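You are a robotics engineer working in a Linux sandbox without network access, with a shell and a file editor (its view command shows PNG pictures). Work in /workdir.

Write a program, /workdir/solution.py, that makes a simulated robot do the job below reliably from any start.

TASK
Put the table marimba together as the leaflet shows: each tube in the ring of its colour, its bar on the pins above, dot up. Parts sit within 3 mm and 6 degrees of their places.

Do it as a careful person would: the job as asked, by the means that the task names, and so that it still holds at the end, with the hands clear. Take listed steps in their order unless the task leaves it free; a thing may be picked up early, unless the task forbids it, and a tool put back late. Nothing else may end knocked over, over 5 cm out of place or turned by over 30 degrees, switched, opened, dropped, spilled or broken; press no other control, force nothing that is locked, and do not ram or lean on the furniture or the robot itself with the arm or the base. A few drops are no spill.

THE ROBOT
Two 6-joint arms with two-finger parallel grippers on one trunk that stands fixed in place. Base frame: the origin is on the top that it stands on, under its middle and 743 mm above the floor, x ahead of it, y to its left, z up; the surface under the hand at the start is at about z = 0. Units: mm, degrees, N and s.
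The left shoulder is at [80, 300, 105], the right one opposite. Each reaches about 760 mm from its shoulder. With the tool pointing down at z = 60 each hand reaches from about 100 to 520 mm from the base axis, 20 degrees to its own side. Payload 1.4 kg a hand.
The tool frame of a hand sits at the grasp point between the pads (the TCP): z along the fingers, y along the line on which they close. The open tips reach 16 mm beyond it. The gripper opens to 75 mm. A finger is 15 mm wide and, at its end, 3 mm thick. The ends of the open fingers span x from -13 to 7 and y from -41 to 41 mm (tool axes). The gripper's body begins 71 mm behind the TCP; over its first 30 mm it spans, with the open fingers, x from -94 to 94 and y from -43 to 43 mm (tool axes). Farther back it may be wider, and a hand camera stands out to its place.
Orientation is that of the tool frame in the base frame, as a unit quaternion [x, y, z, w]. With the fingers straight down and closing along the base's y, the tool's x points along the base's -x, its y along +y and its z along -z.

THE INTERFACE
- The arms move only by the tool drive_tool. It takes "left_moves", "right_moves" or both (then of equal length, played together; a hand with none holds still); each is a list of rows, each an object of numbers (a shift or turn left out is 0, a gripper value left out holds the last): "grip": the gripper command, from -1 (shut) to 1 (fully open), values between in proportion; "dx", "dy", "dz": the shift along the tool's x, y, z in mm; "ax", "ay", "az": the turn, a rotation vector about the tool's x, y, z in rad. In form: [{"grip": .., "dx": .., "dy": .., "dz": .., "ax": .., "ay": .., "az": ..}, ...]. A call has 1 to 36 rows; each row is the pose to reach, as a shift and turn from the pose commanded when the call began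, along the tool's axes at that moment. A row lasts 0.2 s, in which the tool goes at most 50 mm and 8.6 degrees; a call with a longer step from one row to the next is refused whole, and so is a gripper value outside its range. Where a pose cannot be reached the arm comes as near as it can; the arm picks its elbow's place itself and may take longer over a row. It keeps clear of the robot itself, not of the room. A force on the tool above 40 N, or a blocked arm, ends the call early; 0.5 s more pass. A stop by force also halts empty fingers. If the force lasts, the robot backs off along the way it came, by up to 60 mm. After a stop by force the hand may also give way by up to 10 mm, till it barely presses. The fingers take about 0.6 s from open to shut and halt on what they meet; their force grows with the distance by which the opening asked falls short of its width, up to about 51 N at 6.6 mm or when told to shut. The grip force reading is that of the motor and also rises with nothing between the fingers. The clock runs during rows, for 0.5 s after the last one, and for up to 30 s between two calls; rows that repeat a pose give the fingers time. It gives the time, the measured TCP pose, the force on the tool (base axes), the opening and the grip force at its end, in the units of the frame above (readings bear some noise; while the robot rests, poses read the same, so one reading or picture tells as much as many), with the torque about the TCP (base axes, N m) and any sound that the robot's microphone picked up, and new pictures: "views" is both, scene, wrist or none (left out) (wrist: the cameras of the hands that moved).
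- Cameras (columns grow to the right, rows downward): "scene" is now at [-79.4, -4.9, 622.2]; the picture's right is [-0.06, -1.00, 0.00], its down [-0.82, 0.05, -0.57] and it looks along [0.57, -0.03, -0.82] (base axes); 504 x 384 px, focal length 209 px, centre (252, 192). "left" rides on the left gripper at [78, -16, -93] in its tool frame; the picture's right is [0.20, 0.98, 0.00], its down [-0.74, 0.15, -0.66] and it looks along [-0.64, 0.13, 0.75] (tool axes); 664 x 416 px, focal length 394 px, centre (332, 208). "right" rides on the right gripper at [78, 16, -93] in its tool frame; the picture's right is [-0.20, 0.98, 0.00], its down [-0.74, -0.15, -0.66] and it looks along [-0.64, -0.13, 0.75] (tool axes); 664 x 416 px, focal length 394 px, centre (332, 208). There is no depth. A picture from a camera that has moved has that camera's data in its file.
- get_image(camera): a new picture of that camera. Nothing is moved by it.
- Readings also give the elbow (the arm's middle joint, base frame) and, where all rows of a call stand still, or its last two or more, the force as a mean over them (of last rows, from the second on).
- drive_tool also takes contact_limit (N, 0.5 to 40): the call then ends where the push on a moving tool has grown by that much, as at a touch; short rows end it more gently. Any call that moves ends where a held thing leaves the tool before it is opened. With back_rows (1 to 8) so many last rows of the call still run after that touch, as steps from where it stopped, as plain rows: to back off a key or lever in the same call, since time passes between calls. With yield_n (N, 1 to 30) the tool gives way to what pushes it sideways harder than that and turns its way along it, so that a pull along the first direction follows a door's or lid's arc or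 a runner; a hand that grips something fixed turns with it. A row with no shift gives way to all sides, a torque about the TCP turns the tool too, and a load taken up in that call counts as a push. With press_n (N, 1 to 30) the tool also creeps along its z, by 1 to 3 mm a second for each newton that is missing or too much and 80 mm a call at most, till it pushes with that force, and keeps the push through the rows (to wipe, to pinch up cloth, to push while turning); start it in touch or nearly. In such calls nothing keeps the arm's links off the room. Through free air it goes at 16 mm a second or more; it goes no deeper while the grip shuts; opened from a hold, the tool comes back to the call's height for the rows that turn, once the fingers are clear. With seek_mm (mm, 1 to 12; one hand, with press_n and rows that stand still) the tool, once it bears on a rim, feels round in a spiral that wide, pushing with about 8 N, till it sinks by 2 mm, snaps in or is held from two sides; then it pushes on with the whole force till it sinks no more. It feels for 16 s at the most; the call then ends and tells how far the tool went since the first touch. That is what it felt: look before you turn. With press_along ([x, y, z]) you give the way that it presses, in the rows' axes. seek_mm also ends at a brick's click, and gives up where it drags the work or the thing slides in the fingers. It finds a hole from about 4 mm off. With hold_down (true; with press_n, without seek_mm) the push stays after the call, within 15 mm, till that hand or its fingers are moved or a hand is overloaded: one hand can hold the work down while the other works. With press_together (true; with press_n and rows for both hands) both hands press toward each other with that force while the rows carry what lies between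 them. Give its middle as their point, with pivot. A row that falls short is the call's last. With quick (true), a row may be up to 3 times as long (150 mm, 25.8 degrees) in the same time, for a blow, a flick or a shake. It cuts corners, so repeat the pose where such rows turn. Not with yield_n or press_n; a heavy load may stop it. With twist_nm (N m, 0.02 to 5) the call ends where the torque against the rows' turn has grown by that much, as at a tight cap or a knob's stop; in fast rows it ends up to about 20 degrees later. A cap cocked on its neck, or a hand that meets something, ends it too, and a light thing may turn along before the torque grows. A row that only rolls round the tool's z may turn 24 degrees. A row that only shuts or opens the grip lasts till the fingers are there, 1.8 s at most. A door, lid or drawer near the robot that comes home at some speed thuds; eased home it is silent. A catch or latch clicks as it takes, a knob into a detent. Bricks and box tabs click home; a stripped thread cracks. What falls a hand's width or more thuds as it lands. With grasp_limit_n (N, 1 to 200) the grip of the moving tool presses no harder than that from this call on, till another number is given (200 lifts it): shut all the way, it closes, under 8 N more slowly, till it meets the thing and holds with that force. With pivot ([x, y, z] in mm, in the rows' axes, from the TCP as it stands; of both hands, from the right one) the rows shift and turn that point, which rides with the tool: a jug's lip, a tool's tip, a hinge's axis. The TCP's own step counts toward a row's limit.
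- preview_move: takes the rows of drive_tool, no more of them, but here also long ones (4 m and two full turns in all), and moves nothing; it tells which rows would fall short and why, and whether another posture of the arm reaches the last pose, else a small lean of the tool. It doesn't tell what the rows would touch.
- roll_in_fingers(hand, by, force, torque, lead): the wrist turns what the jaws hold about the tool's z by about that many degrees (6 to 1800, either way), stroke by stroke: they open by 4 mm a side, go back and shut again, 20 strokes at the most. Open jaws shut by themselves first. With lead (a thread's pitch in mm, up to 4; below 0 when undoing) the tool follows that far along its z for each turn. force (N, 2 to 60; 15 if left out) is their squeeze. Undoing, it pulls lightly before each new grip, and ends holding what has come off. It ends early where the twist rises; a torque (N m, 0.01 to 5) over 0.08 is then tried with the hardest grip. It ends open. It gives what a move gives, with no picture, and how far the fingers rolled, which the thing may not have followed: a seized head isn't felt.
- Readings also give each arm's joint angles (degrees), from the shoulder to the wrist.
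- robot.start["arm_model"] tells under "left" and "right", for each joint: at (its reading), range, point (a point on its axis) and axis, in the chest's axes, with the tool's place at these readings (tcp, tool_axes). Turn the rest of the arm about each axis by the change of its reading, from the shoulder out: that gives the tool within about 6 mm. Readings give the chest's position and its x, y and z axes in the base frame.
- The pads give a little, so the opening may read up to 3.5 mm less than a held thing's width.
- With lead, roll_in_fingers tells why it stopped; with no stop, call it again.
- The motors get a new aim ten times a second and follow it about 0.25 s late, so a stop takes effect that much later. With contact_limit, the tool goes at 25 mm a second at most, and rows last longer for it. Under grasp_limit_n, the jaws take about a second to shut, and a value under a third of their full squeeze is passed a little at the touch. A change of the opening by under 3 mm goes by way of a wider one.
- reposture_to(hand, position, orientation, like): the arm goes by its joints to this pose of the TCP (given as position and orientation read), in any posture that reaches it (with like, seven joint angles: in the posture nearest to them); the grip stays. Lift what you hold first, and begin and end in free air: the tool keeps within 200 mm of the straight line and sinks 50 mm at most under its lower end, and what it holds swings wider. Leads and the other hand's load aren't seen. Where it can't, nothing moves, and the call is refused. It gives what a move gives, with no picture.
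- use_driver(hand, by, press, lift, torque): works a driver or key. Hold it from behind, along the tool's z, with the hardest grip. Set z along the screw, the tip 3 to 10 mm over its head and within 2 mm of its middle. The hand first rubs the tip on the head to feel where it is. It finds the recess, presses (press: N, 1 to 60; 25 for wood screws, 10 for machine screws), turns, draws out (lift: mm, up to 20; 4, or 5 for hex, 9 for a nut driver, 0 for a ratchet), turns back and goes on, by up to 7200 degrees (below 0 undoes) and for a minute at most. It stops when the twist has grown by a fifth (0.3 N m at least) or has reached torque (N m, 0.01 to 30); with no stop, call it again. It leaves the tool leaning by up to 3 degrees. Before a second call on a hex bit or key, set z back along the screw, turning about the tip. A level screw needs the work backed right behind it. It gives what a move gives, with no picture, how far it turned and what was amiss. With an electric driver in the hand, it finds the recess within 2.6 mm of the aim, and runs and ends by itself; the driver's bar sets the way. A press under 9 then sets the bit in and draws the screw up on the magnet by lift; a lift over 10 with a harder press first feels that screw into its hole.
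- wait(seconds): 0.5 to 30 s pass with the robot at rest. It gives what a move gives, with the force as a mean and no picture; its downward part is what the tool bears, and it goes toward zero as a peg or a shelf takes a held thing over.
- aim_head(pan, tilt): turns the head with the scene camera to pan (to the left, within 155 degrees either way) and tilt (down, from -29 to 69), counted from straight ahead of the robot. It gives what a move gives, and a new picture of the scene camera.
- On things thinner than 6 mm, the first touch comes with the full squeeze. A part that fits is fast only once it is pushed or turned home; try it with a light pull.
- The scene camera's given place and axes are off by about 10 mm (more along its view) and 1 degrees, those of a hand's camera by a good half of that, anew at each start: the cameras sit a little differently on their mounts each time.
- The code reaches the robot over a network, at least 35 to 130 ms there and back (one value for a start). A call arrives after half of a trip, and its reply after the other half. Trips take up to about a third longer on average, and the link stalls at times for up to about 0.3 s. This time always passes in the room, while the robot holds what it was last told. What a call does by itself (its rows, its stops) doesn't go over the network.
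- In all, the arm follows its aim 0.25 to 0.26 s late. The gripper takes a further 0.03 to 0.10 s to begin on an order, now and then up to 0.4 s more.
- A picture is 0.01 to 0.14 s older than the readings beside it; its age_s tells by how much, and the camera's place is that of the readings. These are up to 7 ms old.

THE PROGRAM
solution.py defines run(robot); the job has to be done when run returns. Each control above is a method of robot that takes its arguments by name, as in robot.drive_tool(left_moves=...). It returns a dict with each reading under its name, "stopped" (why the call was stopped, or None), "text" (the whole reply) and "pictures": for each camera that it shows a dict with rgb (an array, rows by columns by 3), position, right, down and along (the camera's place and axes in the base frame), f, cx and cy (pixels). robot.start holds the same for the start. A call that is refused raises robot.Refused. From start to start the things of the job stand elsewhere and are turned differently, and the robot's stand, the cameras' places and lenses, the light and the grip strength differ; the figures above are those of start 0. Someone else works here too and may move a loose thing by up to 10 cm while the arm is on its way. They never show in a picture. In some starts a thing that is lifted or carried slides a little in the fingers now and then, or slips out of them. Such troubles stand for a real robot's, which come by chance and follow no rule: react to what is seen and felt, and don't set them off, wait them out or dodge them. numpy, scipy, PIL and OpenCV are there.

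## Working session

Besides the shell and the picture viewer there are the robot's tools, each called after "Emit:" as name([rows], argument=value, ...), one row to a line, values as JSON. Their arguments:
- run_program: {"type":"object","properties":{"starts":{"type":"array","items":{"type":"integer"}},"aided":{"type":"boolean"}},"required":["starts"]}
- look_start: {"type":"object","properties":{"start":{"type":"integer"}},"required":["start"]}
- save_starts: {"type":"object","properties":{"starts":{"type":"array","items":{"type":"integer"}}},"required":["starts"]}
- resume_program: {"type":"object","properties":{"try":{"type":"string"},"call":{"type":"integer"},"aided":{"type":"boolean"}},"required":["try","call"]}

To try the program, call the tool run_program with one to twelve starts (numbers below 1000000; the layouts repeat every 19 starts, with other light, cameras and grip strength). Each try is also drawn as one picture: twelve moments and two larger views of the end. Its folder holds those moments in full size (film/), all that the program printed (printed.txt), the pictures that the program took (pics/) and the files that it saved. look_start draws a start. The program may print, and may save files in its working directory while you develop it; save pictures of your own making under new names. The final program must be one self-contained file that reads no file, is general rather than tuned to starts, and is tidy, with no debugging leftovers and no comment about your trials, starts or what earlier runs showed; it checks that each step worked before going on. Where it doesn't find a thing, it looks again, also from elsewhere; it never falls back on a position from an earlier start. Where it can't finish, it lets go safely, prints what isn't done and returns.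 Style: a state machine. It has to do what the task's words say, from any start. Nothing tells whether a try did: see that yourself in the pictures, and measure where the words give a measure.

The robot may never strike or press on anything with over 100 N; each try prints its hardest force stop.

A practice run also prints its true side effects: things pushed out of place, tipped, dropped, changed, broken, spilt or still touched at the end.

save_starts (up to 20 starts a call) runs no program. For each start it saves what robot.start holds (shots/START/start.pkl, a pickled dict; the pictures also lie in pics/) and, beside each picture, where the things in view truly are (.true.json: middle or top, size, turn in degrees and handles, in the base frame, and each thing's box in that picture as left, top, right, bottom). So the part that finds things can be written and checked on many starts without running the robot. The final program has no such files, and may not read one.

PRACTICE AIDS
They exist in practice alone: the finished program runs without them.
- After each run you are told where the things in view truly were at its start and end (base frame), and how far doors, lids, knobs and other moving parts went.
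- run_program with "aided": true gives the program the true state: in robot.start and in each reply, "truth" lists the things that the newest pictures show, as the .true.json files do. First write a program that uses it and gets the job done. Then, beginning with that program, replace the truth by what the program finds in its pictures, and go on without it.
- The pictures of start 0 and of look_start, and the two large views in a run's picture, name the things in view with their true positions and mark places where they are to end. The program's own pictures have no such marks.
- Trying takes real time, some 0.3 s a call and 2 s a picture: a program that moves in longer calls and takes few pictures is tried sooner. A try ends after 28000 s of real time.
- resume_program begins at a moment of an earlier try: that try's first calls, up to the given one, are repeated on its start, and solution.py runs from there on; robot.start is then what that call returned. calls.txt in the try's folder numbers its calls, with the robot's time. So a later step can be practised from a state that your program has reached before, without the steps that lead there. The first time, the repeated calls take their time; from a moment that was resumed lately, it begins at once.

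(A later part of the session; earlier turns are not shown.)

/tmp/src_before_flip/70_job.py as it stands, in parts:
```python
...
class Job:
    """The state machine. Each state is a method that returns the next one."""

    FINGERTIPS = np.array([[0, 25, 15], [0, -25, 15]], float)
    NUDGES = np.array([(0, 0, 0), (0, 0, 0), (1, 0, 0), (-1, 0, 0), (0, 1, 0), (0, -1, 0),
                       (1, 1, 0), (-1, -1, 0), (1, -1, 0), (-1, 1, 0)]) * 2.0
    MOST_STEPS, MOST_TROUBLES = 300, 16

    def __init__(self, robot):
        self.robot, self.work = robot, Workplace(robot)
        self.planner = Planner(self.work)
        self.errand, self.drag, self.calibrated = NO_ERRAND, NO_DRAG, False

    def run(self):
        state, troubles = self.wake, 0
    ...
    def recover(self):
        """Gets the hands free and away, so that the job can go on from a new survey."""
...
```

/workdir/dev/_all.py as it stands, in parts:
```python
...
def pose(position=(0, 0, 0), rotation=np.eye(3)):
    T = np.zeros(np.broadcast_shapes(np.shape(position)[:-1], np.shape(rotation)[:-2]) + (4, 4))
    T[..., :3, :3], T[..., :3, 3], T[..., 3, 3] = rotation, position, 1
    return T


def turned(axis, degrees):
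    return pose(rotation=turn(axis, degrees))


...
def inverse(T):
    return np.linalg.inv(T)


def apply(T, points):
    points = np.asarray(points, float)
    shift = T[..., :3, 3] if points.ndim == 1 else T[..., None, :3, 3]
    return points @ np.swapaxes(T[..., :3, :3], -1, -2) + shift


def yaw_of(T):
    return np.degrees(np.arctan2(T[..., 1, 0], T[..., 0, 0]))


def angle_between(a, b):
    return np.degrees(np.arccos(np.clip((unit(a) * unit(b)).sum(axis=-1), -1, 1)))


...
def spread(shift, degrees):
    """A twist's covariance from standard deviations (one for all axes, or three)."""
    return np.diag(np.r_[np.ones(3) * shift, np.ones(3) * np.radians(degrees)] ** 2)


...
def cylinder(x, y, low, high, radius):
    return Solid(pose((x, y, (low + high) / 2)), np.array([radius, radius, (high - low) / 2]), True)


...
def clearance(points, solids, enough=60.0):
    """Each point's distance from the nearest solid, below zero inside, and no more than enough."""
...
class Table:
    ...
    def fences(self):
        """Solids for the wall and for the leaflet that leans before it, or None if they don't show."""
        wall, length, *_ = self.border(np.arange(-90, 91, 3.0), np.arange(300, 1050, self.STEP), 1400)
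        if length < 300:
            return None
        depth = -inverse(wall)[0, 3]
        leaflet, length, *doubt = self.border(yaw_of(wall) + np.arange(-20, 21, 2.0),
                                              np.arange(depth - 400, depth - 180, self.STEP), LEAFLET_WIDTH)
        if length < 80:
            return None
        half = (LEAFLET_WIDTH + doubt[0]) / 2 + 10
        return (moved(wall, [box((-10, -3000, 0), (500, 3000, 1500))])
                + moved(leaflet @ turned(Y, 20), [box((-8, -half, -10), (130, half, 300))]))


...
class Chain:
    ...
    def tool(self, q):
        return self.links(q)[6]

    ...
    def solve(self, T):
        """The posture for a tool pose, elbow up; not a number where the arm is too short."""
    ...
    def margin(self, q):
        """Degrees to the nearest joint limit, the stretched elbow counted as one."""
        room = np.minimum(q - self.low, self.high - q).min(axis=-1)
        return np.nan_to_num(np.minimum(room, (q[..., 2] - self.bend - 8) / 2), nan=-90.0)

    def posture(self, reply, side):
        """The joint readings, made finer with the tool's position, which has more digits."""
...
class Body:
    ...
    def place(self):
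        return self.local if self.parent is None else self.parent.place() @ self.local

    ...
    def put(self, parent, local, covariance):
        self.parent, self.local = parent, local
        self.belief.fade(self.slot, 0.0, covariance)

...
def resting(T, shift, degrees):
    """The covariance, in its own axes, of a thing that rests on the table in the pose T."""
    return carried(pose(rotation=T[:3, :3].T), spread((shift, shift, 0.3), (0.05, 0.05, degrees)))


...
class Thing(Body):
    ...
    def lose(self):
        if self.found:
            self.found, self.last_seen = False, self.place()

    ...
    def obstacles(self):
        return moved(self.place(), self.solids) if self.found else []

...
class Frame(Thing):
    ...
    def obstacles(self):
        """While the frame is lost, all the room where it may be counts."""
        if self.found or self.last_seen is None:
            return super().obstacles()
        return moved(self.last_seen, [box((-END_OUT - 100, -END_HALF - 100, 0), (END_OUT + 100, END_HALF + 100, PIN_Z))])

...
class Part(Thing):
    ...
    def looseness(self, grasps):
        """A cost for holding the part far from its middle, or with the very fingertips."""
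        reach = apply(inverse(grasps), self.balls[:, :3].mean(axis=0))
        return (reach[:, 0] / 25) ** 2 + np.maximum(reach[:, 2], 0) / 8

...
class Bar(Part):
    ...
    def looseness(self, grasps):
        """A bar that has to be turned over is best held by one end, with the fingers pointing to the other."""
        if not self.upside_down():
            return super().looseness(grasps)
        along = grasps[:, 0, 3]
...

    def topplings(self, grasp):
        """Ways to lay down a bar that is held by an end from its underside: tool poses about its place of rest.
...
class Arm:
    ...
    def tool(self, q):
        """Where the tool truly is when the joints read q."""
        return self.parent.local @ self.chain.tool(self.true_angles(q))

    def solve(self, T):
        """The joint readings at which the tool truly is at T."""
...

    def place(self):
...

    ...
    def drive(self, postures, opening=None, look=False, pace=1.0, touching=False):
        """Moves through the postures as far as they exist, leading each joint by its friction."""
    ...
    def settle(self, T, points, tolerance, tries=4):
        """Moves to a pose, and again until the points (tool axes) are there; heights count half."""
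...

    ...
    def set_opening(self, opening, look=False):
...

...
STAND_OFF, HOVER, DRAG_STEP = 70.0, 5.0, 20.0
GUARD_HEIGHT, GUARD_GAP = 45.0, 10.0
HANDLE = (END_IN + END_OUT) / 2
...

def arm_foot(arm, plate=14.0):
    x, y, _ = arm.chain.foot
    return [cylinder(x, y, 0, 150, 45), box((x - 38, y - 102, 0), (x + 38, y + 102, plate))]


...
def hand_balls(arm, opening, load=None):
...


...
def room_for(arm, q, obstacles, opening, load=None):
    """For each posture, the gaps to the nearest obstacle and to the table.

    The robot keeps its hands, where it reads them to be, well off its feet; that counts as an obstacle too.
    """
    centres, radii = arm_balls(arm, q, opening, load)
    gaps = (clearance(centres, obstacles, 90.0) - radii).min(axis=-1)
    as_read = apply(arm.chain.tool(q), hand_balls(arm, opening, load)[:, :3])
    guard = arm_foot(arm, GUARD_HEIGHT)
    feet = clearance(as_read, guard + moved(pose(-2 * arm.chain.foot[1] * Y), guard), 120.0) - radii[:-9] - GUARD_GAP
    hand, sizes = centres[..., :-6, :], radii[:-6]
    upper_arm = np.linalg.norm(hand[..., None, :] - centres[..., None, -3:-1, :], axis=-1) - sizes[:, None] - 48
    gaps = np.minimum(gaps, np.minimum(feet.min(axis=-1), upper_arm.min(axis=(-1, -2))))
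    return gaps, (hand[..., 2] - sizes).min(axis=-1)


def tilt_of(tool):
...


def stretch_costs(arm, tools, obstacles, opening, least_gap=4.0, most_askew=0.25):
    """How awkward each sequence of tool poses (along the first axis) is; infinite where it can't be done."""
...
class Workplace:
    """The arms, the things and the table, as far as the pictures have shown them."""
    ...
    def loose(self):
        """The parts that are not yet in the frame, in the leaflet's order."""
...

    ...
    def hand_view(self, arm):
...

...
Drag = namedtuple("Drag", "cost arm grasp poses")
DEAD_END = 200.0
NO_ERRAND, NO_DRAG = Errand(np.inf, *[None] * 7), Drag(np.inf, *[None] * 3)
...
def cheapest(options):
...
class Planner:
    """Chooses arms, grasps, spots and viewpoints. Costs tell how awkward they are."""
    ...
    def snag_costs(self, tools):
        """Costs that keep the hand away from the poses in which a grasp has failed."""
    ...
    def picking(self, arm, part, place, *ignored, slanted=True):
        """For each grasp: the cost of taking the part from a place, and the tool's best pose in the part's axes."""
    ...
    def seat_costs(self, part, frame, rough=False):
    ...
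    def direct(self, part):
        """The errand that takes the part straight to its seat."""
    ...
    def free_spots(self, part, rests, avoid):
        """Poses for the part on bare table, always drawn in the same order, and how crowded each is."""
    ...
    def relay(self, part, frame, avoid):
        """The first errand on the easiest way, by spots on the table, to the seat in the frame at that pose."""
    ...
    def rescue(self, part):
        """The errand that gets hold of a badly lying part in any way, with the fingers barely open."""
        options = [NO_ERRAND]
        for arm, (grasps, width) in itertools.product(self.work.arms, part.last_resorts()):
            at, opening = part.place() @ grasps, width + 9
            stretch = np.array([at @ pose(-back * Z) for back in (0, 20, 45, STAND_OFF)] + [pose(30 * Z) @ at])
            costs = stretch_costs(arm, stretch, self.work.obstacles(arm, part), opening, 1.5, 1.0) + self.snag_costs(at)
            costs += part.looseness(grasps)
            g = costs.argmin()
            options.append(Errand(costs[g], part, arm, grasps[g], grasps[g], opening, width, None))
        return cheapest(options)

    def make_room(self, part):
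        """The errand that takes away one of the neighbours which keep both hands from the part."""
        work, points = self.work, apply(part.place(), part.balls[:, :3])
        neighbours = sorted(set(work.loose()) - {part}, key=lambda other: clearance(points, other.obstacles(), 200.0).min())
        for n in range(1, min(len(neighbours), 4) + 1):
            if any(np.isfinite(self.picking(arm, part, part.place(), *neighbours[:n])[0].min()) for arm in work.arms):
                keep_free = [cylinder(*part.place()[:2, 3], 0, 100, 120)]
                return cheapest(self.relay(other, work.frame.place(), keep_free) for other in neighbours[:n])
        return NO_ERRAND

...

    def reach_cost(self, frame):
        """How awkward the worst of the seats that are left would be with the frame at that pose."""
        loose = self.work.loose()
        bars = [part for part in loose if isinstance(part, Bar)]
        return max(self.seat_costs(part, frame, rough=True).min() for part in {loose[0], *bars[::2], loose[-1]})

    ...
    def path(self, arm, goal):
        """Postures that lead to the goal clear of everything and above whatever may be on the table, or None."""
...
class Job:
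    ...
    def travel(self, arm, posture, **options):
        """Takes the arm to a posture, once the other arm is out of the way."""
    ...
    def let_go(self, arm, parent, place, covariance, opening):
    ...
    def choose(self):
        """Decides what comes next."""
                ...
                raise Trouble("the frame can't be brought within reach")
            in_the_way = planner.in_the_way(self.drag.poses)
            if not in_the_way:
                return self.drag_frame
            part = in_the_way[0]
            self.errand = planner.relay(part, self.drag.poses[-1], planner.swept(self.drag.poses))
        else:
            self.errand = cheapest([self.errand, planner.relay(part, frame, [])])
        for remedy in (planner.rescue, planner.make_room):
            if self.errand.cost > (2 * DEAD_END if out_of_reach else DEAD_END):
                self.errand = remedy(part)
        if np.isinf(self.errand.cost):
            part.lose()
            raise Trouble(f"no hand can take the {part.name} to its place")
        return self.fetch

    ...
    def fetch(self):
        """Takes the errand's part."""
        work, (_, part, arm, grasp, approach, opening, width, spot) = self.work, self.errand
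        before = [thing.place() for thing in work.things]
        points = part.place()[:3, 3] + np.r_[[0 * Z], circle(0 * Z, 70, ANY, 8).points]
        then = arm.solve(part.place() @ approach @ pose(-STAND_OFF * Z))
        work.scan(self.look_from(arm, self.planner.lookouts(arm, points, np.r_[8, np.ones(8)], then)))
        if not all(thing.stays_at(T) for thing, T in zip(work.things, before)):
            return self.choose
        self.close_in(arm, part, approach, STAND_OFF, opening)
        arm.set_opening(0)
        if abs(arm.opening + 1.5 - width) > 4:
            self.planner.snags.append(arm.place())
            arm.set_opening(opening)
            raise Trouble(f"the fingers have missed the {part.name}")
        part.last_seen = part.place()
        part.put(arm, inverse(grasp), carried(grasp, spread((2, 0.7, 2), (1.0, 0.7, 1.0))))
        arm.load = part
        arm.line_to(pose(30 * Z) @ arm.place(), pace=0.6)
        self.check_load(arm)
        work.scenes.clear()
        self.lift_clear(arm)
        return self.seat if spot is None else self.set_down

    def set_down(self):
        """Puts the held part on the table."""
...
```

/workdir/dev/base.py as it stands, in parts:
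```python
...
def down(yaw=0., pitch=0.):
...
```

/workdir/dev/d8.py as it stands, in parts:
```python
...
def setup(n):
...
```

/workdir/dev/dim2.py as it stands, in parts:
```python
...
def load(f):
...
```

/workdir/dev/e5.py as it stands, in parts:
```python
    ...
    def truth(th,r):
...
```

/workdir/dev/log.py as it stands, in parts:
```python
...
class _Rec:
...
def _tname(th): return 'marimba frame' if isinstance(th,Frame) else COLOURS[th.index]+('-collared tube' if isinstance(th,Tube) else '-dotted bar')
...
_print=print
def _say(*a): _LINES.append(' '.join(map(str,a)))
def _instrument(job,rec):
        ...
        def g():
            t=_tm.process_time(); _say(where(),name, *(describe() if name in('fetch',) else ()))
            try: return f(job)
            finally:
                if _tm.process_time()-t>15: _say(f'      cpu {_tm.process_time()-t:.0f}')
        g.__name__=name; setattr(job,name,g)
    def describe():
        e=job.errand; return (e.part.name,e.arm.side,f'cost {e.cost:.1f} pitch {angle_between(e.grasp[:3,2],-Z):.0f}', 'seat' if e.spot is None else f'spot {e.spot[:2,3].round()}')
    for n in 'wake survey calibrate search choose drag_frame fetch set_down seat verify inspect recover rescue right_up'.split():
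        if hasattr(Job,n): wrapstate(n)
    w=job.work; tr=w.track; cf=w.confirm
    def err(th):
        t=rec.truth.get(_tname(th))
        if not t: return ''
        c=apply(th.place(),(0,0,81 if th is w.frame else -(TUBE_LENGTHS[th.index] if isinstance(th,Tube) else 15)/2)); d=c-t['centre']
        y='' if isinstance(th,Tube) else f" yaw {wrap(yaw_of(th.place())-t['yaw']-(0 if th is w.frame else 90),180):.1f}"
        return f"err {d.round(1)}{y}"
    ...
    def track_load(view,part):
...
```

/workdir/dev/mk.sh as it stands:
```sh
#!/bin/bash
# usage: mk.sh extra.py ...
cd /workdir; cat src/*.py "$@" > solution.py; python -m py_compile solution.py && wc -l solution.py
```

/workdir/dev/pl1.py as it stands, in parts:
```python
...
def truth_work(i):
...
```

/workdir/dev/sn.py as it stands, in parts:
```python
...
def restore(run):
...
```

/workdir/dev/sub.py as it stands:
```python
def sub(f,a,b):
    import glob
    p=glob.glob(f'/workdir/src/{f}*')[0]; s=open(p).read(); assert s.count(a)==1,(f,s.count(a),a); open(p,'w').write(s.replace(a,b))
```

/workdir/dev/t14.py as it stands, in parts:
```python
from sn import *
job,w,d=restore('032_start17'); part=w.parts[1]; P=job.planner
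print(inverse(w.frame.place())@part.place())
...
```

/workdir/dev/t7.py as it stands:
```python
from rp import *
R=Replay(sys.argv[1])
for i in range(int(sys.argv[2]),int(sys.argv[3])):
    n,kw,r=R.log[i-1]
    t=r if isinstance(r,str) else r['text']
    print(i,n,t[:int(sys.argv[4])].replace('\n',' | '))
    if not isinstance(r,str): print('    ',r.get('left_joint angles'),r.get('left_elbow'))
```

```bash
cd /workdir/dev; cat > ed.py <<'EOF'
from sub import *
sub('65','DEAD_END = 200.0','LAST_RESORT, DEAD_END = 55.0, 200.0')
sub('65','''opening, 1.5, 1.0) + self.snag_costs(at)
            costs += part.looseness(grasps)''','''opening, -1.0, 1.0) + self.snag_costs(at)
            costs += LAST_RESORT + part.looseness(grasps)''')
sub('65','''            if any(np.isfinite(self.picking(arm, part, part.place(), *neighbours[:n])[0].min()) for arm in work.arms):
                keep_free = [cylinder(*part.place()[:2, 3], 0, 100, 120)]
                return cheapest(self.relay(other, work.frame.place(), keep_free) for other in neighbours[:n])
''','''            then = min(self.picking(arm, part, part.place(), *neighbours[:n])[0].min() for arm in work.arms)
            if then < 25:
                keep_free = [cylinder(*part.place()[:2, 3], 0, 100, 120)]
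                errand = cheapest(self.relay(other, work.frame.place(), keep_free) for other in neighbours[:n])
                return errand._replace(cost=LAST_RESORT + then + errand.cost)
''')
sub('65','''    def reach_cost(self, frame):''','''    def turning_over(self, arm):
        """The tool's poses that lay a bar, held from its underside, on a free spot with its dot up; or None."""
        part = arm.load
        spots, costs = (values[:300] for values in self.free_spots(part, part.rests[:1], []))
        arcs = spots[:, None] @ part.topplings(inverse(part.local))[:, None]
        stretch = np.r_[arcs[::-1], [arcs[-1] @ pose(-40 * Z), pose(30 * Z) @ arcs[0]]]
        costs = stretch_costs(arm, stretch, self.work.obstacles(arm), arm.opening + 14, most_askew=0.5) + costs[:, None]
        if not np.isfinite(costs).any():
            return None
        k, way = np.unravel_index(costs.argmin(), costs.shape)
        return arcs[:, k, way], spots[k]

    def reach_cost(self, frame):''')
sub('70','''        for remedy in (planner.rescue, planner.make_room):
            if self.errand.cost > (2 * DEAD_END if out_of_reach else DEAD_END):
                self.errand = remedy(part)
''','''        if self.errand.cost > (2 * DEAD_END if out_of_reach else LAST_RESORT):
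            self.errand = cheapest([self.errand, planner.rescue(part), planner.make_room(part)])
''')
sub('70','''        return self.seat if spot is None else self.set_down

''','''        if grasp[2, 2] > 0.3 and isinstance(part, Bar):
            return self.turn_over
        return self.seat if spot is None else self.set_down

    def turn_over(self):
        """Stands a bar that is held from its underside on its far end, and lays it down with its dot up."""
        work, arm = self.work, self.errand.arm
        part = arm.load
        work.track_load(work.hand_view(arm), part)
        arc, spot = self.planner.turning_over(arm)
        if arc is None:
            return self.set_down
        self.travel(arm, arm.solve(pose(30 * Z) @ arc[0]))
        arm.settle(pose(8 * Z) @ arc[0], self.FINGERTIPS, 2.0)
        arm.drive(arm.solve(arc), pace=0.4, touching=True)
        self.let_go(arm, None, spot, resting(spot, 10, 7), arm.opening + 14)
        part.lose()
        return self.survey

''')
sub('65','''; or None."""
        part = arm.load
        spots, costs = (values[:300]''',''', and the spot."""
        part = arm.load
        spots, costs = (values[:300]''')
sub('65','''            return None
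        k, way =''','''            return None, None
        k, way =''')
sub('55','''def arm_foot(arm, plate=14.0):
    x, y, _ = arm.chain.foot
    return [cylinder(x, y, 0, 150, 45),''','''def arm_foot(arm, plate=14.0, radius=45.0):
    x, y, _ = arm.chain.foot
    return [cylinder(x, y, 0, 150, radius),''')
sub('55','arm_foot(arm, GUARD_HEIGHT)','arm_foot(arm, GUARD_HEIGHT, GUARD_RADIUS)')
sub('55','GUARD_HEIGHT, GUARD_GAP = 45.0, 10.0','GUARD_HEIGHT, GUARD_RADIUS, GUARD_GAP = 45.0, 62.0, 10.0')
EOF
python ed.py; sed -i 's/recover rescue right_up/recover turn_over/' log.py
cat > t2.py <<'EOF'
from d8 import *
for n in map(int,sys.argv[1:]):
    w,P,part=setup(n); t=time.time(); e=P.rescue(part); print(n,part.name,angle_between(part.place()[:3,2],Z),e.cost,e.arm.side,e.grasp[:3,3],e.grasp[:3,2],e.width,time.time()-t)
    a=e.arm; part.last_seen=part.place(); part.put(a,inverse(e.grasp),spread(1,1)); a.load=part; a.opening=e.width-1; a.q=a.solve(pose(30*Z)@part.last_seen@e.grasp)
    arc,spot=P.turning_over(a)
    if arc is None: print('none'); continue
    print(spot[:3,3],yaw_of(spot)); print(np.c_[arc[:,:3,3],tilt_of(arc),a.solve(arc)].round()); print(a.q.round()); print(P.path(a,a.solve(pose(30*Z)@arc[0])).round(),time.time()-t)
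EOF
(python d7.py > /tmp/d7.txt; grep -E '^(23|35)' /tmp/d7.txt; grep -E 'bar.* t1[0-9][0-9] ' /tmp/d7.txt | cut -c1-30; python t2.py 23) & python pl1.py 0 1 2 3 4 5 6 7 8 9 10 11 12 13 14 15 16 17 18; wait
```

```text
0: reach inf DRAG 7.8 right n8 yaw-6 r1.7 (16s) [yellow bar 6] 18~9>R7/p20 R5/p15 R6/p15 L6/p25 R4/p10 R5/p20 R8/p15 R4/p15 R4/p15 R8/p5 39s
1: reach 9.6 DRAG 8.0 right n8 yaw28 r1.9 (6s) L8/p25 L7/p25 L4/p15 L4/p10 R5/p20 R18/p40 L4/p15 L4/p15 L6/p10 L4/p10 16s
2: reach 1.8 L5/p20 R6/p25 L5/p20 R9/p35 R4/p10 L4/p15 L11/p20 R5/p20 R9/p15 inf~6>R4/p15 17s
3: reach 1.8 L7/p25 R6/p25 L5/p15 L4/p10 L5/p15 R10/p20 L7/p15 L5/p15 inf~4>L3/p15 L3/p10 18s
4: reach inf DRAG 7.8 right n13 yaw0 r1.3 (17s) [blue bar 4] R10/p30 R5/p15 L6/p25 L6/p20 R4/p15 R6/p20 L7/p30 R5/p10 R4/p15 R4/p15 34s
5: reach 1.3 L6/p20 L5/p15 L5/p15 L6/p20 R5/p20 L17/p35 L7/p15 L15/p30 L5/p20 L4/p15 7s
6: reach 2.7 L12/p30 R8/p30 L5/p15 L4/p15 R4/p15 R18/p40 L6/p15 R9/p25 R4/p20 L4/p10 7s
7: reach 1.2 L12/p35 ? L5/p20 ? R7/p25 R7/p15 L16/p40 R4/p20 20~11>R5/p25 L4/p10 15s
8: reach inf DRAG 11.7 left n11 yaw7 r1.6 (11s) [orange tube 6] [red bar 5] [green bar 5] L5/p20 L5/p15 inf~9>L4/p15 L5/p20 L6/p20 L4/p10 L3/p15 L4/p15 L4/p15 L6/p20 42s
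9: reach 1.9 ? L6/p15 L4/p15 ? R4/p15 R6/p25 L7/p15 R4/p20 R6/p20 L3/p15 4s
10: reach 3.0 L8/p25 R15/p45 L4/p15 L4/p10 L5/p20 L12/p35 L7/p25 R9/p40 L10/p20 L4/p15 6s
11: reach 1.3 ? R9/p35 20~17>L4/p15 L6/p15 R4/p15 L16/p30 L3/p15 L4/p15 R13/p35 L6/p25 18s
12: reach 2.3 L6/p25 L5/p20 L6/p15 inf~inf>FAIL L10/p30 R5/p25 L5/p15 R18/p40 L7/p25 L8/p20 6s
13: reach 1.9 L5/p20 R5/p20 L5/p15 L5/p15 ? R3/p15 L3/p15 R3/p15 R4/p20 L6/p15 4s
14: reach inf DRAG 7.7 right n8 yaw6 r1.9 (11s) [yellow bar 5] ? R6/p20 L6/p25 L11/p20 R4/p10 R5/p20 R6/p25 L5/p25 R3/p15 L4/p20 20s
15: reach 1.2 L6/p20 R5/p20 L5/p20 L6/p25 R4/p15 R3/p15 L8/p25 R6/p10 R4/p10 inf~11>R6/p15 10s
23 red bar     z   8 t180 | q0.96 s 66 e  5 t178 |   v0.6               |   v0.8               1.3s
35 green bar   z  18 t 90 |   v0.8               |   v1.0               |   v1.0               2.1s
23 red bar     z   8 t180 | q0
16: reach inf DRAG 10.9 left n14 yaw-9 r1.8 (11s) [red tube 6] [orange bar 7] L5/p20 R5/p20 L4/p15 L5/p15 R6/p20 R10/p15 R3/p15 R5/p15 L6/p20 L5/p15 26s
23 red bar 177.65087657746977 61.40252222265473 right [-64.88  -0.   -18.46] [0.41 0.   0.91] 36.0 1.5310466289520264
[ 290. -220.   15.] -6.355884742423938
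[[ 332. -225.  151.   84.   40.  -46.  165.  -20.  136.    6.]
 [ 308. -222.  144.   71.   42.  -48.  154.   11.  135.   20.]
 [ 287. -220.  132.   59.   41.  -44.  145.   31.  129.   29.]
 [ 268. -218.  117.   46.   38.  -39.  140.   42.  120.   34.]
 [ 253. -216.   98.   33.   33.  -32.  136.   49.  110.   34.]
 [ 242. -215.   77.   20.   28.  -24.  134.   53.  101.   33.]
 [ 234. -214.   53.    8.   23.  -13.  132.   55.   94.   29.]
 [ 231. -213.   27.    5.   19.   -0.  129.   56.   88.   26.]]
[ 20.  14. 115.  69.  77.  33.]
[[ 20.  14. 115.  69.  77.  33.]
 [ 17. -23. 120.  69.  54.  14.]
 [ 30. -33. 121.  23. 106.  20.]
 [ 40. -58. 135. -17. 136.   6.]
 [ 40. -49. 158. -11. 136.   6.]] 11.248364686965942
17: reach 1.9 29~21>L7/p25 L5/p20 L6/p20 L4/p15 R9/p30 L5/p20 L8/p20 L3/p15 L3/p15 L3/p15 15s
18: reach 3.7 L5/p20 R5/p20 L5/p20 L6/p20 R7/p25 R3/p15 L4/p15 R8/p20 R5/p25 L10/p35 4s
```

```bash
cd /workdir/dev; cat rp.py | head -40; cat > t3.py <<'EOF'
from lib import *
import pl1
w=pl1.truth_work(12); print(w.parts[3].place()[:3,3],w.arms[0].chain.foot)
# for all logged replies: the smallest gap of the hand balls (as read) to the foot column, by ball
out=[]
for f in sorted(glob.glob('/workdir/runs/0[23][0-9]*/log.pkl')):
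    if int(f.split('/')[3][:3])<24: continue
    st,log=pickle.load(open(f,'rb')); W=Workplace(type('R',(),dict(start=st)))
    for n,(name,kw,r) in enumerate(log):
        if name!='drive_tool' or isinstance(r,str): continue
        for a in W.arms:
            if a.side+'_moves' not in kw: continue
            q=a.chain.posture(r,a.side); B=hand_balls(a,r[a.side+'_gripper_width']); c=apply(a.chain.tool(q),B[:,:3])
            g=clearance(c,[cylinder(*a.chain.foot[:2],0,150,45)],200.)-B[:,3]
            if g.min()<32: out.append((g.min(),f.split('/')[3],n,int(g.argmin()),(c[g.argmin()]-a.chain.foot).round(),q.round(),'self' if 'itself' in r['text'] or 'short' in r['text'] else ''))
out.sort(key=lambda o:o[0]); seen={}
for o in out:
    seen[o[1]]=seen.get(o[1],0)+1
    if seen[o[1]]<=4: print('%.1f'%o[0],*o[1:])
EOF
python t3.py
```

```text
from lib import *
from PIL import Image
class Done(BaseException): pass
class Replay:
    """Plays back a logged run; stops with Done when the calls differ or n is reached."""
    class Refused(Exception): pass
    def __init__(s,run,upto=10**9):
        s.dir=glob.glob(f'/workdir/runs/{run}*')[0]; s.start,s.log=pickle.load(open(s.dir+'/log.pkl','rb')); s.n=0; s.upto=upto
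        s.truth={t['name']:t for t in s.start.get('truth',[])}
        s.files=sorted(glob.glob(s.dir+'/pics/*.png')); s.files=[f for f in s.files if not os.path.basename(f).startswith('000')]; s.k=0
    def __getattr__(s,name):
        def call(**kw):
            if s.n>=min(s.upto,len(s.log)): raise Done('end')
            n,k,r=s.log[s.n]
            if n!=name: raise Done(f'differs at {s.n}: {n} vs {name}')
            s.n+=1
            if isinstance(r,str): raise s.Refused(r)
            r=dict(r); r['pictures']={c:{**p,'rgb':s.rgb(s.n,c)} for c,p in r['pictures'].items()}
            s.truth.update({t['name']:t for t in r.get('truth',[])}); s.last=r
            return r
        return call
    def rgb(s,n,c):
        i=sum(len(r['pictures']) for _,_,r in s.log[:n-1] if not isinstance(r,str))
        return np.array(Image.open(sorted(s.files,key=lambda f:int(os.path.basename(f).split('_')[0]))[i]).convert('RGB'))
def replay(run,upto,hook=None):
    """The job as it stood when it was about to make call upto+1."""
    R=Replay(run,upto); job=Job(R)
    if hook: hook(job,R)
    try: job.run()
    except Done as e: print('replay:',e,R.n)
    return job,R
def overlay(w,view,things,s=2):
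    im=None
    for th in things:
        T=w.belief.expect(view.camera,th)[0]; im=draw(view.picture,w.shape(th)(inverse(T)[:3,3]),T,im,s)
    return im
[162. 308.  70.] [ 60.  299.9 104.7]
10.3 032_start2 173 21 [52. 41. 36.] [-31. -35. 137.  80.  76. -79.] self
10.4 032_start2 171 21 [54. 39. 36.] [-31. -34. 137.  80.  75. -79.] self
12.1 027_start11 71 8 [68.  5. 40.] [ 18. -41. 138.  74.  98.  36.] 
12.4 032_start2 170 21 [56. 39. 34.] [-30. -34. 137.  79.  75. -79.] self
12.8 032_start2 169 21 [58. 37. 34.] [-30. -34. 137.  79.  74. -78.] self
14.4 027_start11 73 37 [  5. -81.  39.] [ 16. -41. 144.  67.  98.  33.] 
14.4 029_start18 191 37 [ 34. -74.  35.] [-31. -33. 138.  58.  74. -38.] 
14.9 027_start11 75 37 [  6. -82.  39.] [ 16. -40. 144.  67.  98.  34.] 
15.0 027_start11 74 37 [  5. -82.  39.] [ 16. -41. 144.  67.  98.  34.] 
17.2 024_start8 139 8 [35. 65. 41.] [-42. -40. 137.  73. 103.  45.] 
18.3 027_start12 98 37 [ 58. -58.  60.] [-22. -26. 142.  69.  87.  26.] 
18.6 027_start12 99 37 [ 59. -59.  60.] [-22. -26. 142.  69.  87.  27.] 
18.6 027_start12 96 37 [ 59. -58.  61.] [-22. -25. 141.  70.  87.  26.] 
18.8 027_start12 97 37 [ 59. -58.  61.] [-22. -25. 141.  69.  87.  26.] 
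19.3 029_start16 209 37 [83. -9. 60.] [ -9. -20. 129.  58.  85.  -8.] 
21.3 024_start8 141 8 [35. 69. 16.] [-44. -39. 143.  67. 102.  43.] 
21.3 029_start18 192 37 [ 53. -71.  -6.] [-27. -29. 145.  44.  74. -34.] 
22.3 024_start8 142 8 [35. 70. 16.] [-44. -39. 143.  66. 102.  43.] 
22.6 029_start18 198 37 [ 61. -66.  -2.] [-24. -27. 144.  44.  75. -31.] 
23.5 027_start6 184 37 [ 41. -81.  44.] [-34. -29. 135.  56.  80. -33.] 
23.9 029_start16 275 37 [ 41. -81.  23.] [ 24. -25. 141.  52.  92.  20.] 
24.1 029_start18 197 37 [ 62. -67. -31.] [-25. -25. 149.  36.  75. -31.] 
24.8 024_start8 138 6 [45. 61. 60.] [-37. -40. 127.  83. 103.  49.] 
25.9 029_start16 280 37 [ 44. -82.  24.] [ 24. -24. 140.  52.  92.  20.] 
26.0 029_start14 141 8 [80. 17. 31.] [  1. -38. 139.  69. 102.  49.] 
26.1 029_start14 140 8 [81. 14. 30.] [  2. -37. 139.  69. 102.  51.] 
26.3 027_start6 137 37 [ 84. -41. -13.] [-13. -40. 149.  37.  67. -30.] 
26.3 030_start15 26 37 [ -9. -92.  53.] [ 48. -38. 136.  63. 102.  32.] 
26.7 029_start14 139 8 [80. 19. 31.] [  1. -38. 139.  69. 102.  48.] 
26.7 029_start16 277 37 [ 45. -82.  -4.] [ 24. -23. 146.  44.  93.  20.] 
27.4 032_start14 207 37 [ 54. -78.  26.] [ -2. -38. 144.  61. 100.  37.] 
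27.8 032_start14 208 37 [ 53. -78.  54.] [ -2. -38. 138.  68.  99.  37.] 
28.1 030_start15 205 37 [ 87. -28.  63.] [-14. -19. 127.  58.  84. -13.] 
28.3 030_start15 28 37 [-10. -94.  52.] [ 48. -38. 136.  63. 102.  33.] 
28.3 030_start15 27 37 [-10. -94.  52.] [ 48. -38. 136.  63. 102.  33.] 
28.4 032_start14 206 37 [ 54. -79.  26.] [ -1. -38. 144.  61. 100.  37.] 
28.7 032_start14 205 37 [ 54. -79.  27.] [ -1. -38. 144.  62. 100.  38.] 
28.8 024_start7 150 37 [70. 60. 65.] [ 14. -28. 130.  58.  94.  13.] 
29.4 029_start2 95 8 [ 79. -32.  26.] [ 35. -38. 139.  70. 115.  75.] 
29.5 029_start14 138 8 [72.  8. 75.] [  6. -38. 129.  80. 102.  54.] 
31.2 029_start2 94 8 [ 66. -47.  66.] [ 44. -36. 130.  81. 116.  85.] 
```

```bash
cd /workdir/dev; cat > t3.py <<'EOF'
from lib import *
import lib,pl1
w=pl1.truth_work(12); P=Planner(w)
for p in w.parts[:3]: p.put(w.frame,p.seat,spread(1,1)); p.found=True; w.frame.seated.append(p)
for r in (45,48,50,53,56):
    lib.GUARD_RADIUS=r; e=P.direct(w.parts[3]); print(r,e.cost,P.rescue(w.parts[3]).cost)
from sn import restore
for r in (45,48,50,53,56,62):
  lib.GUARD_RADIUS=r
  for run in ('032_start2','032_start17'):
    job,w,d=restore(run); part=w.loose()[0]; P=job.planner
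    if not part.found: print(run,part.name,'lost'); continue
    e=P.rescue(part); print(r,run,part.name,'direct %.0f relay %.0f rescue %.0f room %.0f'%(P.direct(part).cost,P.relay(part,w.frame.place(),[]).cost,e.cost,P.make_room(part).cost), e.arm and (e.arm.side,e.arm.solve(part.place()@e.grasp).round(),e.width))
EOF
python t3.py; python t7.py 032_start2 168 173 400
```

```text
45 inf 59.83499872965385
48 inf 59.936846233425946
50 inf 60.067970908339916
53 inf 60.359023575248166
56 inf 60.395089070018436
45 032_start2 red tube direct inf relay inf rescue 62 room inf ('left', array([  2., -17., 144.,  67.,  80., -52.]), 30.0)
45 032_start17 orange tube direct inf relay inf rescue 62 room inf ('left', array([  19.,    7.,  100.,   63.,  116., -100.]), 30.0)
48 032_start2 red tube direct inf relay inf rescue 62 room inf ('left', array([  2., -17., 144.,  67.,  80., -52.]), 30.0)
48 032_start17 orange tube direct inf relay inf rescue 62 room inf ('left', array([  19.,    7.,  100.,   63.,  116., -100.]), 30.0)
50 032_start2 red tube direct inf relay inf rescue 62 room inf ('left', array([  2., -17., 144.,  67.,  80., -52.]), 30.0)
50 032_start17 orange tube direct inf relay inf rescue 62 room inf ('left', array([  19.,    7.,  100.,   63.,  116., -100.]), 30.0)
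53 032_start2 red tube direct inf relay inf rescue 63 room inf ('left', array([  2., -17., 144.,  67.,  80., -52.]), 30.0)
53 032_start17 orange tube direct inf relay inf rescue 62 room inf ('left', array([  19.,    7.,  100.,   63.,  116., -100.]), 30.0)
56 032_start2 red tube direct inf relay inf rescue 67 room inf ('left', array([-10., -10., 141.,  69.,  69., -63.]), 30.0)
56 032_start17 orange tube direct inf relay inf rescue 62 room inf ('left', array([  19.,    7.,  100.,   63.,  116., -100.]), 30.0)
62 032_start2 red tube direct inf relay inf rescue 67 room inf ('left', array([-10., -10., 141.,  69.,  69., -63.]), 30.0)
62 032_start17 orange tube direct inf relay inf rescue 62 room inf ('left', array([  19.,    7.,  100.,   63.,  116., -100.]), 30.0)
168 drive_tool time: 602.4 | left_position: [151.9, 370.0, 104.8] | left_orientation: [0.4, 0.91, -0.06, 0.089] | left_contact_force: [0.1, 0.3, 0.1] | left_moment: [0.03, 0.04, 0.02] | left_gripper_width: 38.9 | left_gripper_force: 0.0 | left_joint angles: [-33.8, -33.9, 0.0, 131.7, 82.5, 77.7, -81.3] | left_elbow: [-47.1, 229.3, 324.0] | left hand out of reach, approached as far as the arm can: row 9 (row 9: the arm would meet 
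     [-33.8, -33.9, 0.0, 131.7, 82.5, 77.7, -81.3] [-47.1, 229.3, 324.0]
169 drive_tool time: 603.8 | left_position: [153.8, 347.9, 79.5] | left_orientation: [0.405, 0.903, -0.1, 0.097] | left_contact_force: [-0.5, -0.1, 0.0] | left_moment: [0.02, 0.04, 0.01] | left_gripper_width: 38.9 | left_gripper_force: 0.0 | left_joint angles: [-29.2, -33.6, 0.0, 137.5, 78.8, 74.2, -77.9] | left_elbow: [-49.3, 239.4, 325.1] | left hand out of reach, approached as far as the arm can: row 3 (row 3: the arm would me
     [-29.2, -33.6, 0.0, 137.5, 78.8, 74.2, -77.9] [-49.3, 239.4, 325.1]
170 drive_tool time: 604.8 | left_position: [152.2, 348.5, 79.7] | left_orientation: [0.403, 0.905, -0.1, 0.095] | left_contact_force: [0.4, 0.3, -0.4] | left_moment: [0.03, 0.01, -0.01] | left_gripper_width: 38.9 | left_gripper_force: 0.2 | left_joint angles: [-29.6, -33.7, 0.0, 137.4, 79.1, 74.4, -78.0] | left_elbow: [-49.3, 239.4, 325.1] | left hand out of reach, approached as far as the arm can: row 2 (row 2: the arm would me
     [-29.6, -33.7, 0.0, 137.4, 79.1, 74.4, -78.0] [-49.3, 239.4, 325.1]
171 drive_tool time: 605.8 | left_position: [150.9, 349.7, 80.3] | left_orientation: [0.404, 0.905, -0.1, 0.092] | left_contact_force: [0.1, 0.2, 0.4] | left_moment: [0.02, 0.03, -0.04] | left_gripper_width: 38.9 | left_gripper_force: 0.0 | left_joint angles: [-30.0, -33.7, 0.0, 137.3, 79.5, 74.7, -78.5] | left_elbow: [-48.8, 234.8, 325.8] | left hand out of reach, approached as far as the arm can: row 2 (row 2: the arm would mee
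     [-30.0, -33.7, 0.0, 137.3, 79.5, 74.7, -78.5] [-48.8, 234.8, 325.8]
172 drive_tool time: 606.8 | left_position: [147.8, 350.9, 82.3] | left_orientation: [0.404, 0.905, -0.098, 0.089] | left_contact_force: [-0.2, -0.6, 0.2] | left_moment: [0.03, -0.01, -0.02] | left_gripper_width: 38.9 | left_gripper_force: 0.1 | left_joint angles: [-30.6, -34.2, 0.0, 137.1, 80.4, 75.2, -79.2] | left_elbow: [-51.1, 232.5, 321.1] | left hand out of reach, approached as far as the arm can: row 2 (row 2: the arm woul
     [-30.6, -34.2, 0.0, 137.1, 80.4, 75.2, -79.2] [-51.1, 232.5, 321.1]
```

```bash
cd /workdir/dev; cat > t3.py <<'EOF'
from lib import *
import lib,pl1
w=pl1.truth_work(12); P=Planner(w)
for p in w.parts[:3]: p.put(w.frame,p.seat,spread(1,1)); p.found=True; w.frame.seated.append(p)
part=w.parts[3]; a=w.arms[0]
for r in (45,50):
  lib.GUARD_RADIUS=r
  print(P.picking(a,part,part.place())[0].round(), P.seat_costs(part,w.frame.place())[0].round())
  tools=part.place()@part.spins[:,None]@part.grasps[None,:23]
  for nm,T in (('at',tools),('back',tools@pose(-STAND_OFF*Z)),('up',pose(30*Z)@tools)):
    q=a.solve(T); ok=a.chain.margin(q)>2; g,h=room_for(a,q[ok],w.obstacles(a,part),50.); print(nm,ok.sum(),np.sort(g)[-5:])
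e=P.rescue(part); print(e.grasp,e.width,a.solve(part.place()@e.grasp))
print(inverse(w.frame.place())@part.place())
EOF
python t3.py; grep -n 'green tube' ../runs/027_start12/trace.txt | head -20
```

```text
[inf inf inf inf inf inf inf inf inf  4.  4.  4. inf inf inf inf inf inf inf inf inf inf inf inf inf inf inf inf inf inf inf inf inf inf inf inf inf inf  4.  5. inf inf inf inf inf inf inf inf inf
 inf inf inf inf inf] [inf inf inf  9.  6.  6.  5.  5.  5. inf inf inf  5.  4.  5.  5.  6.  7.  8. 10. 11. 13. 15. inf inf inf inf inf inf inf inf inf inf inf  9.  8.  8. inf inf inf  7.  8.  9. 11. 13. 16. 19. inf inf
 inf inf inf inf inf]
at 510 [14.62 14.63 15.65 16.79 17.37]
back 79 [16.94 19.09 22.15 22.19 24.47]
up 412 [16.54 16.79 17.58 19.82 20.21]
[inf inf inf inf inf inf inf inf inf  5. inf inf inf inf inf inf inf inf inf inf inf inf inf inf inf inf inf inf inf inf inf inf inf inf inf inf inf inf  5. inf inf inf inf inf inf inf inf inf inf
 inf inf inf inf inf] [inf inf inf  9.  6.  6.  5.  5.  5. inf inf inf  5.  4.  5.  5.  6.  7.  8. 10. 11. 13. 15. inf inf inf inf inf inf inf inf inf inf inf  9.  8.  8. inf inf inf  7.  8.  9. 11. 13. 16. 19. inf inf
 inf inf inf inf inf]
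at 510 [10.65 11.35 11.35 11.79 12.37]
back 79 [12.36 14.26 17.3  19.6  22.19]
up 412 [12.58 13.42 14.79 15.94 16.18]
[[ -0.57  -0.64  -0.51   6.66]
 [ -0.48   0.77  -0.43   5.59]
 [  0.67   0.    -0.74 -41.84]
 [  0.     0.     0.     1.  ]] 30.0 [-47.7   13.43 136.33  68.9   72.13  20.99]
[[   0.81   -0.59    0.   -130.69]
 [   0.59    0.81    0.    152.74]
 [   0.      0.      1.     70.  ]
 [   0.      0.      0.      1.  ]]
11:     [5 23s] FOUND green tube q 0.98 s 33 err [-11.6  -2.5   0. ]
88:[92 277s] fetch green tube left cost 7.2 pitch 10 seat
91:     [94 289s] track green tube True q 0.92 s 86 err [-5.3 -1.8  0. ]
92:     [96 291s] track green tube True q 0.97 s 122 err [-4.3 -0.   0.4]
94:     [102 306s] track green tube True q 0.83 s 95 err [-3.2 -0.4  0.7]
96:     [104 309s] track green tube True q 0.81 s 92 err [-2.5  0.8  0.8]
100:     [114 327s] track green tube True q 0.95 s 87 err [-2.5  1.3  1.5]
101:!! [114 327s] The green tube is in place.
```

```bash
cd /workdir/dev; sed -i 's/GUARD_HEIGHT, GUARD_RADIUS, GUARD_GAP = 45.0, 62.0, 10.0/GUARD_HEIGHT, GUARD_RADIUS, GUARD_GAP = 45.0, 50.0, 10.0/' ../src/55_plan.py; sed -i 's/MOST_STEPS, MOST_TROUBLES = 300, 16/MOST_STEPS, MOST_TROUBLES = 300, 12/' ../src/70_job.py
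cat > e13.py <<'EOF'

def run(robot):
    """Harness: turns the red bar over by dropping it, then lets the job recover."""
    rec=_Rec(robot); job=Job(rec); _instrument(job,rec)
    try: job.run()
    except Exception:
        _say(_tb.format_exc()); _print(_tb.format_exc()[-900:])
    finally:
        open('trace.txt','w').write('\n'.join(_LINES)+'\n'); _pk.dump((robot.start,rec.log),open('log.pkl','wb'))
EOF
rm e13.py; grep -n '!!' ../runs/032_start14/trace.txt | tail -22; grep -n '!!' ../runs/032_start7/trace.txt | tail -22
```

```text
176:!! [201 730s] The yellow tube is in place.
185:!! [212 756s] seat: FORCED green tube
209:!! [237 819s] set_down: the green tube is not where it was
239:!! [272 915s] seat: the left arm was stopped: stopped in row 17 (left hand): the held thing left the tool; the commanded pose is now the measured one
291:!! [337 1076s] The green tube is in place.
299:!! [349 1105s] seat: FORCED blue tube
337:!! [396 1237s] The blue tube is in place.
352:!! [417 1282s] The red bar is in place.
360:!! [425 1300s] fetch: the fingers do not get around the orange bar
373:!! [440 1348s] SLID orange bar 3.9 mm 0.9 deg True
380:!! [455 1371s] The orange bar is in place.
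395:!! [478 1419s] The yellow bar is in place.
403:!! [490 1452s] seat: FORCED green bar
436:!! [533 1691s] search: not found: green bar
467:!! [570 1907s] search: not found: green bar
500:!! [608 2135s] search: not found: green bar
532:!! [643 2344s] search: not found: green bar
564:!! [681 2566s] search: not found: green bar
598:!! [718 2785s] search: not found: green bar
630:!! [751 3001s] search: not found: green bar
662:!! [791 3266s] search: not found: green bar
664:!! [793 3278s] Not in place: green bar, blue bar
155:!! [174 492s] The green tube is in place.
172:!! [209 559s] The blue tube is in place.
181:!! [221 590s] SLID red bar 3.1 mm 9.5 deg True
188:!! [231 607s] The red bar is in place.
217:!! [273 722s] The orange bar is in place.
232:!! [295 766s] The yellow bar is in place.
244:!! [310 816s] set_down: FORCED green bar
276:!! [346 1015s] search: not found: green bar
307:!! [381 1224s] search: not found: green bar
339:!! [415 1414s] search: not found: green bar
371:!! [451 1608s] search: not found: green bar
403:!! [482 1799s] search: not found: green bar
435:!! [522 2046s] search: not found: green bar
467:!! [558 2231s] search: not found: green bar
499:!! [592 2434s] search: not found: green bar
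530:!! [624 2618s] search: not found: green bar
562:!! [662 2832s] search: not found: green bar
594:!! [697 3060s] search: not found: green bar
625:!! [733 3298s] search: not found: green bar
657:!! [767 3523s] search: not found: green bar
688:!! [805 3741s] search: not found: green bar
690:!! [806 3750s] Not in place: green bar, blue bar
```

```bash
cd /workdir/dev; cat > e13.py <<'EOF'

def run(robot):
    """Resume harness."""
    import json,os
    cfg=json.load(open('/workdir/dev/resume.json')); old=_pk.load(open(cfg['log'],'rb'))[0]
    rec=_Rec(robot); rec.start={**old,**robot.start,'pictures':old['pictures']}
    job=Job(rec); _instrument(job,rec); w=job.work
    for a in w.arms: a.set_opening(75); a.shot=None
    for p in w.parts[:cfg['seated']]: p.put(w.frame,p.seat,spread(1,1)); p.found=True; w.frame.seated.append(p)
    w.parts[cfg['seated']].last_seen=pose(cfg['near']); job.errand=job.errand._replace(arm=w.arms[0])
    try: job.run()
    except Exception:
        _say(_tb.format_exc()); _print(_tb.format_exc()[-900:])
    finally:
        open('trace.txt','w').write('\n'.join(_LINES)+'\n'); _pk.dump((rec.start,rec.log),open('log.pkl','wb'))
EOF
sed -n 400,408p ../runs/032_start14/trace.txt;  sed -n 242,250p ../runs/032_start7/trace.txt; python - <<'EOF'
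import pickle
for r in ('032_start14','032_start7'):
    st,log=pickle.load(open(f'/workdir/runs/{r}/log.pkl','rb')); T={}
    for n,k,x in log:
        if not isinstance(x,str): T.update({t['name']:t for t in x.get('truth',[])})
    print(T['green-dotted bar'],T['marimba frame'])
EOF
sed -n '492,498p' ../runs/032_start14/calls.txt | cut -c1-150
```

```text
     [481 1434s] track green bar True q 0.97 s 106 err [ 3.8  0.8 -0.5] yaw 0.8
     [483 1435s] track green bar True q 0.94 s 121 err [ 3.7  0.8 -0.5] yaw 0.8
[487 1442s] seat
!! [490 1452s] seat: FORCED green bar
[490 1452s] recover
[491 1453s] survey
     [493 1459s] track frame True q 0.75 s 73 err [ 0.9 -1.7 -0.6] yaw 0.7
[493 1459s] choose
[493 1459s] search
[306 803s] set_down
     [307 803s] track green bar True q 0.86 s 78 err [13.6 -2.7  0.1] yaw 0.7
!! [310 816s] set_down: FORCED green bar
[310 816s] recover
[311 818s] survey
     [313 822s] track frame True q 0.78 s 71 err [14.  -1.5 -0.2] yaw -0.2
[313 822s] choose
[313 822s] search
     [316 832s] track frame None  err [14.  -1.5 -0.2] yaw -0.2
{'name': 'green-dotted bar', 'centre': [489.0, -192.0, 8.0], 'size': [36.0, 157.0, 15.0], 'yaw': -48.0, 'tilt': 180, 'foot_top_z': [0.0, 15.0]} {'name': 'marimba frame', 'centre': [293.0, -53.0, 81.0], 'size': [328.0, 170.0, 162.0], 'yaw': 168.0, 'tilt': 0, 'foot_top_z': [0.0, 162.0]}
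{'name': 'green-dotted bar', 'centre': [260.0, -333.0, 8.0], 'size': [36.0, 157.0, 15.0], 'yaw': -94.0, 'tilt': 180, 'foot_top_z': [0.0, 15.0]} {'name': 'marimba frame', 'centre': [306.0, 0.0, 81.0], 'size': [328.0, 170.0, 162.0], 'yaw': 104.0, 'tilt': 0, 'foot_top_z': [0.0, 162.0]}
492 1457.6 s drive_tool
493 1458.8 s aim_head
494 1461.8 s aim_head
495 1464.0 s aim_head
496 1469.2 s drive_tool
497 1473.3 s drive_tool
498 1483.4 s drive_tool
```

```bash
cd /workdir; echo '{"log":"/workdir/runs/032_start14/log.pkl","seated":8,"near":[420,-120,100]}' > dev/resume.json; dev/mk.sh dev/log.py dev/e13.py
```

```text
2474 solution.py
```

Emit:
resume_program(try="032_start14", call=493, aided=true)

```text
start 14: the program ran to its end; ended at 3328 s after 962 calls; force stops 6, the hardest at 45 N; side effects: none; picture: runs/033_start14/film.png
truly, at the start (base frame, mm): marimba frame middle [450.0, -81.0, 81.0], turned 176.0 degrees; red-dotted bar middle [247.0, -302.0, 8.0], turned 102.0 degrees; orange-collared tube middle [413.0, -404.0, 47.0], turned -155.0 degrees; orange-dotted bar middle [154.0, 173.0, 8.0], turned 17.0 degrees; yellow-collared tube middle [359.0, 458.0, 40.0], turned -138.0 degrees; yellow-dotted bar middle [171.0, -121.0, 8.0], turned -148.0 degrees; green-collared tube middle [192.0, 307.0, 35.0], turned -160.0 degrees; green-dotted bar middle [519.0, -250.0, 8.0], turned 107.0 degrees; blue-dotted bar middle [321.0, 324.0, 8.0], turned 95.0 degrees; leaflet middle [576.0, 350.0, 133.0], turned -92.0 degrees; beeswax tin lid middle [660.0, -240.0, 27.0], turned -90.0 degrees; beeswax tin middle [660.0, -240.0, 15.0], turned -90.0 degrees; marimba mallet middle [640.0, -420.0, 11.0], turned -86.0 degrees; marimba mallet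 middle [640.0, -470.0, 11.0], turned -95.0 degrees
truly, at the end (base frame, mm): marimba frame middle [333.0, -57.0, 81.0], turned 163.0 degrees; red-collared tube middle [447.0, 146.0, 17.0], turned -161.0 degrees; red-dotted bar middle [247.0, -302.0, 8.0], turned 102.0 degrees; orange-collared tube middle [410.0, -54.0, 147.0], turned -83.0 degrees; orange-dotted bar middle [154.0, 173.0, 8.0], turned 17.0 degrees; yellow-collared tube middle [333.0, -56.0, 99.0], turned 123.0 degrees; yellow-dotted bar middle [331.0, 148.0, 8.0], turned -126.0 degrees; green-dotted bar middle [281.0, -41.0, 149.0], turned 163.0 degrees; blue-collared tube middle [221.0, -24.0, 141.0], turned -104.0 degrees; blue-dotted bar middle [209.0, -190.0, 8.0], turned 62.0 degrees; leaflet middle [576.0, 350.0, 133.0], turned -92.0 degrees
[10 1437s] calibrate: the frame is not where it was
[16 1473s] calibrate: the frame is not where it was
[22 1508s] calibrate: the frame is not where it was
slid green bar 5mm 2deg True
[146 1792s] seat: the blue bar does not go in
[237 1950s] seat: the blue bar does not go in
slid blue bar 4mm 2deg True
[339 2140s] seat: the blue bar does not go in
slid blue bar 6mm 2deg True
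slid blue bar 4mm 1deg True
[437 2315s] seat: the blue bar does not go in
[528 2476s] seat: the blue bar does not go in
slid blue bar 5mm 2deg True
[616 2639s] seat: the blue bar does not go in
[692 2786s] seat: the blue bar does not go in
slid blue bar 4mm 1deg True
[782 2959s] seat: the blue bar does not go in
[867 3123s] seat: the blue bar does not go in
[952 3297s] seat: the blue bar does not go in
[962 3328s] Not in place: blue bar
```

```bash
cd /workdir; cat > dev/e14.py <<'EOF'

def run(robot):
    """Harness: bars only; each is first turned dot-down."""
    rec=_Rec(robot); job=Job(rec); w=job.work; flipped=set(); choose=Job.choose; turn_over=Job.turn_over
    w.loose=lambda:[p for p in w.parts[5:]+w.parts[:5] if p not in w.frame.seated]
    def c2(self):
        p=w.loose()[0]
        if len(w.frame.seated)==3: return None
        if p.found and p not in flipped and p.parent is None and self.planner.reach_cost(w.frame.place())<=5:
            flipped.add(p); p.local=p.local@pose(-15*Z)@turned(X,180.); p.shows_its_colour=lambda *a:True
        return choose(self)
    def t2(self):
        p=self.errand.part
        try:
            r=turn_over(self)
            if r==self.survey and 'shows_its_colour' in p.__dict__: del p.shows_its_colour
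            return r
        finally:
            t=rec.truth.get(_tname(p)); print('turned',p.name,str(t['tilt']),str(t['centre']),str(p.place()[:3,3].round()))
    Job.choose=c2; Job.turn_over=t2; _instrument(job,rec)
    try: job.run()
    except Exception:
        _say(_tb.format_exc()); _print(_tb.format_exc()[-900:])
    finally:
        open('trace.txt','w').write('\n'.join(_LINES)+'\n'); _pk.dump((rec.start,rec.log),open('log.pkl','wb'))
EOF
dev/mk.sh dev/log.py dev/e14.py
```

```text
2484 solution.py
```

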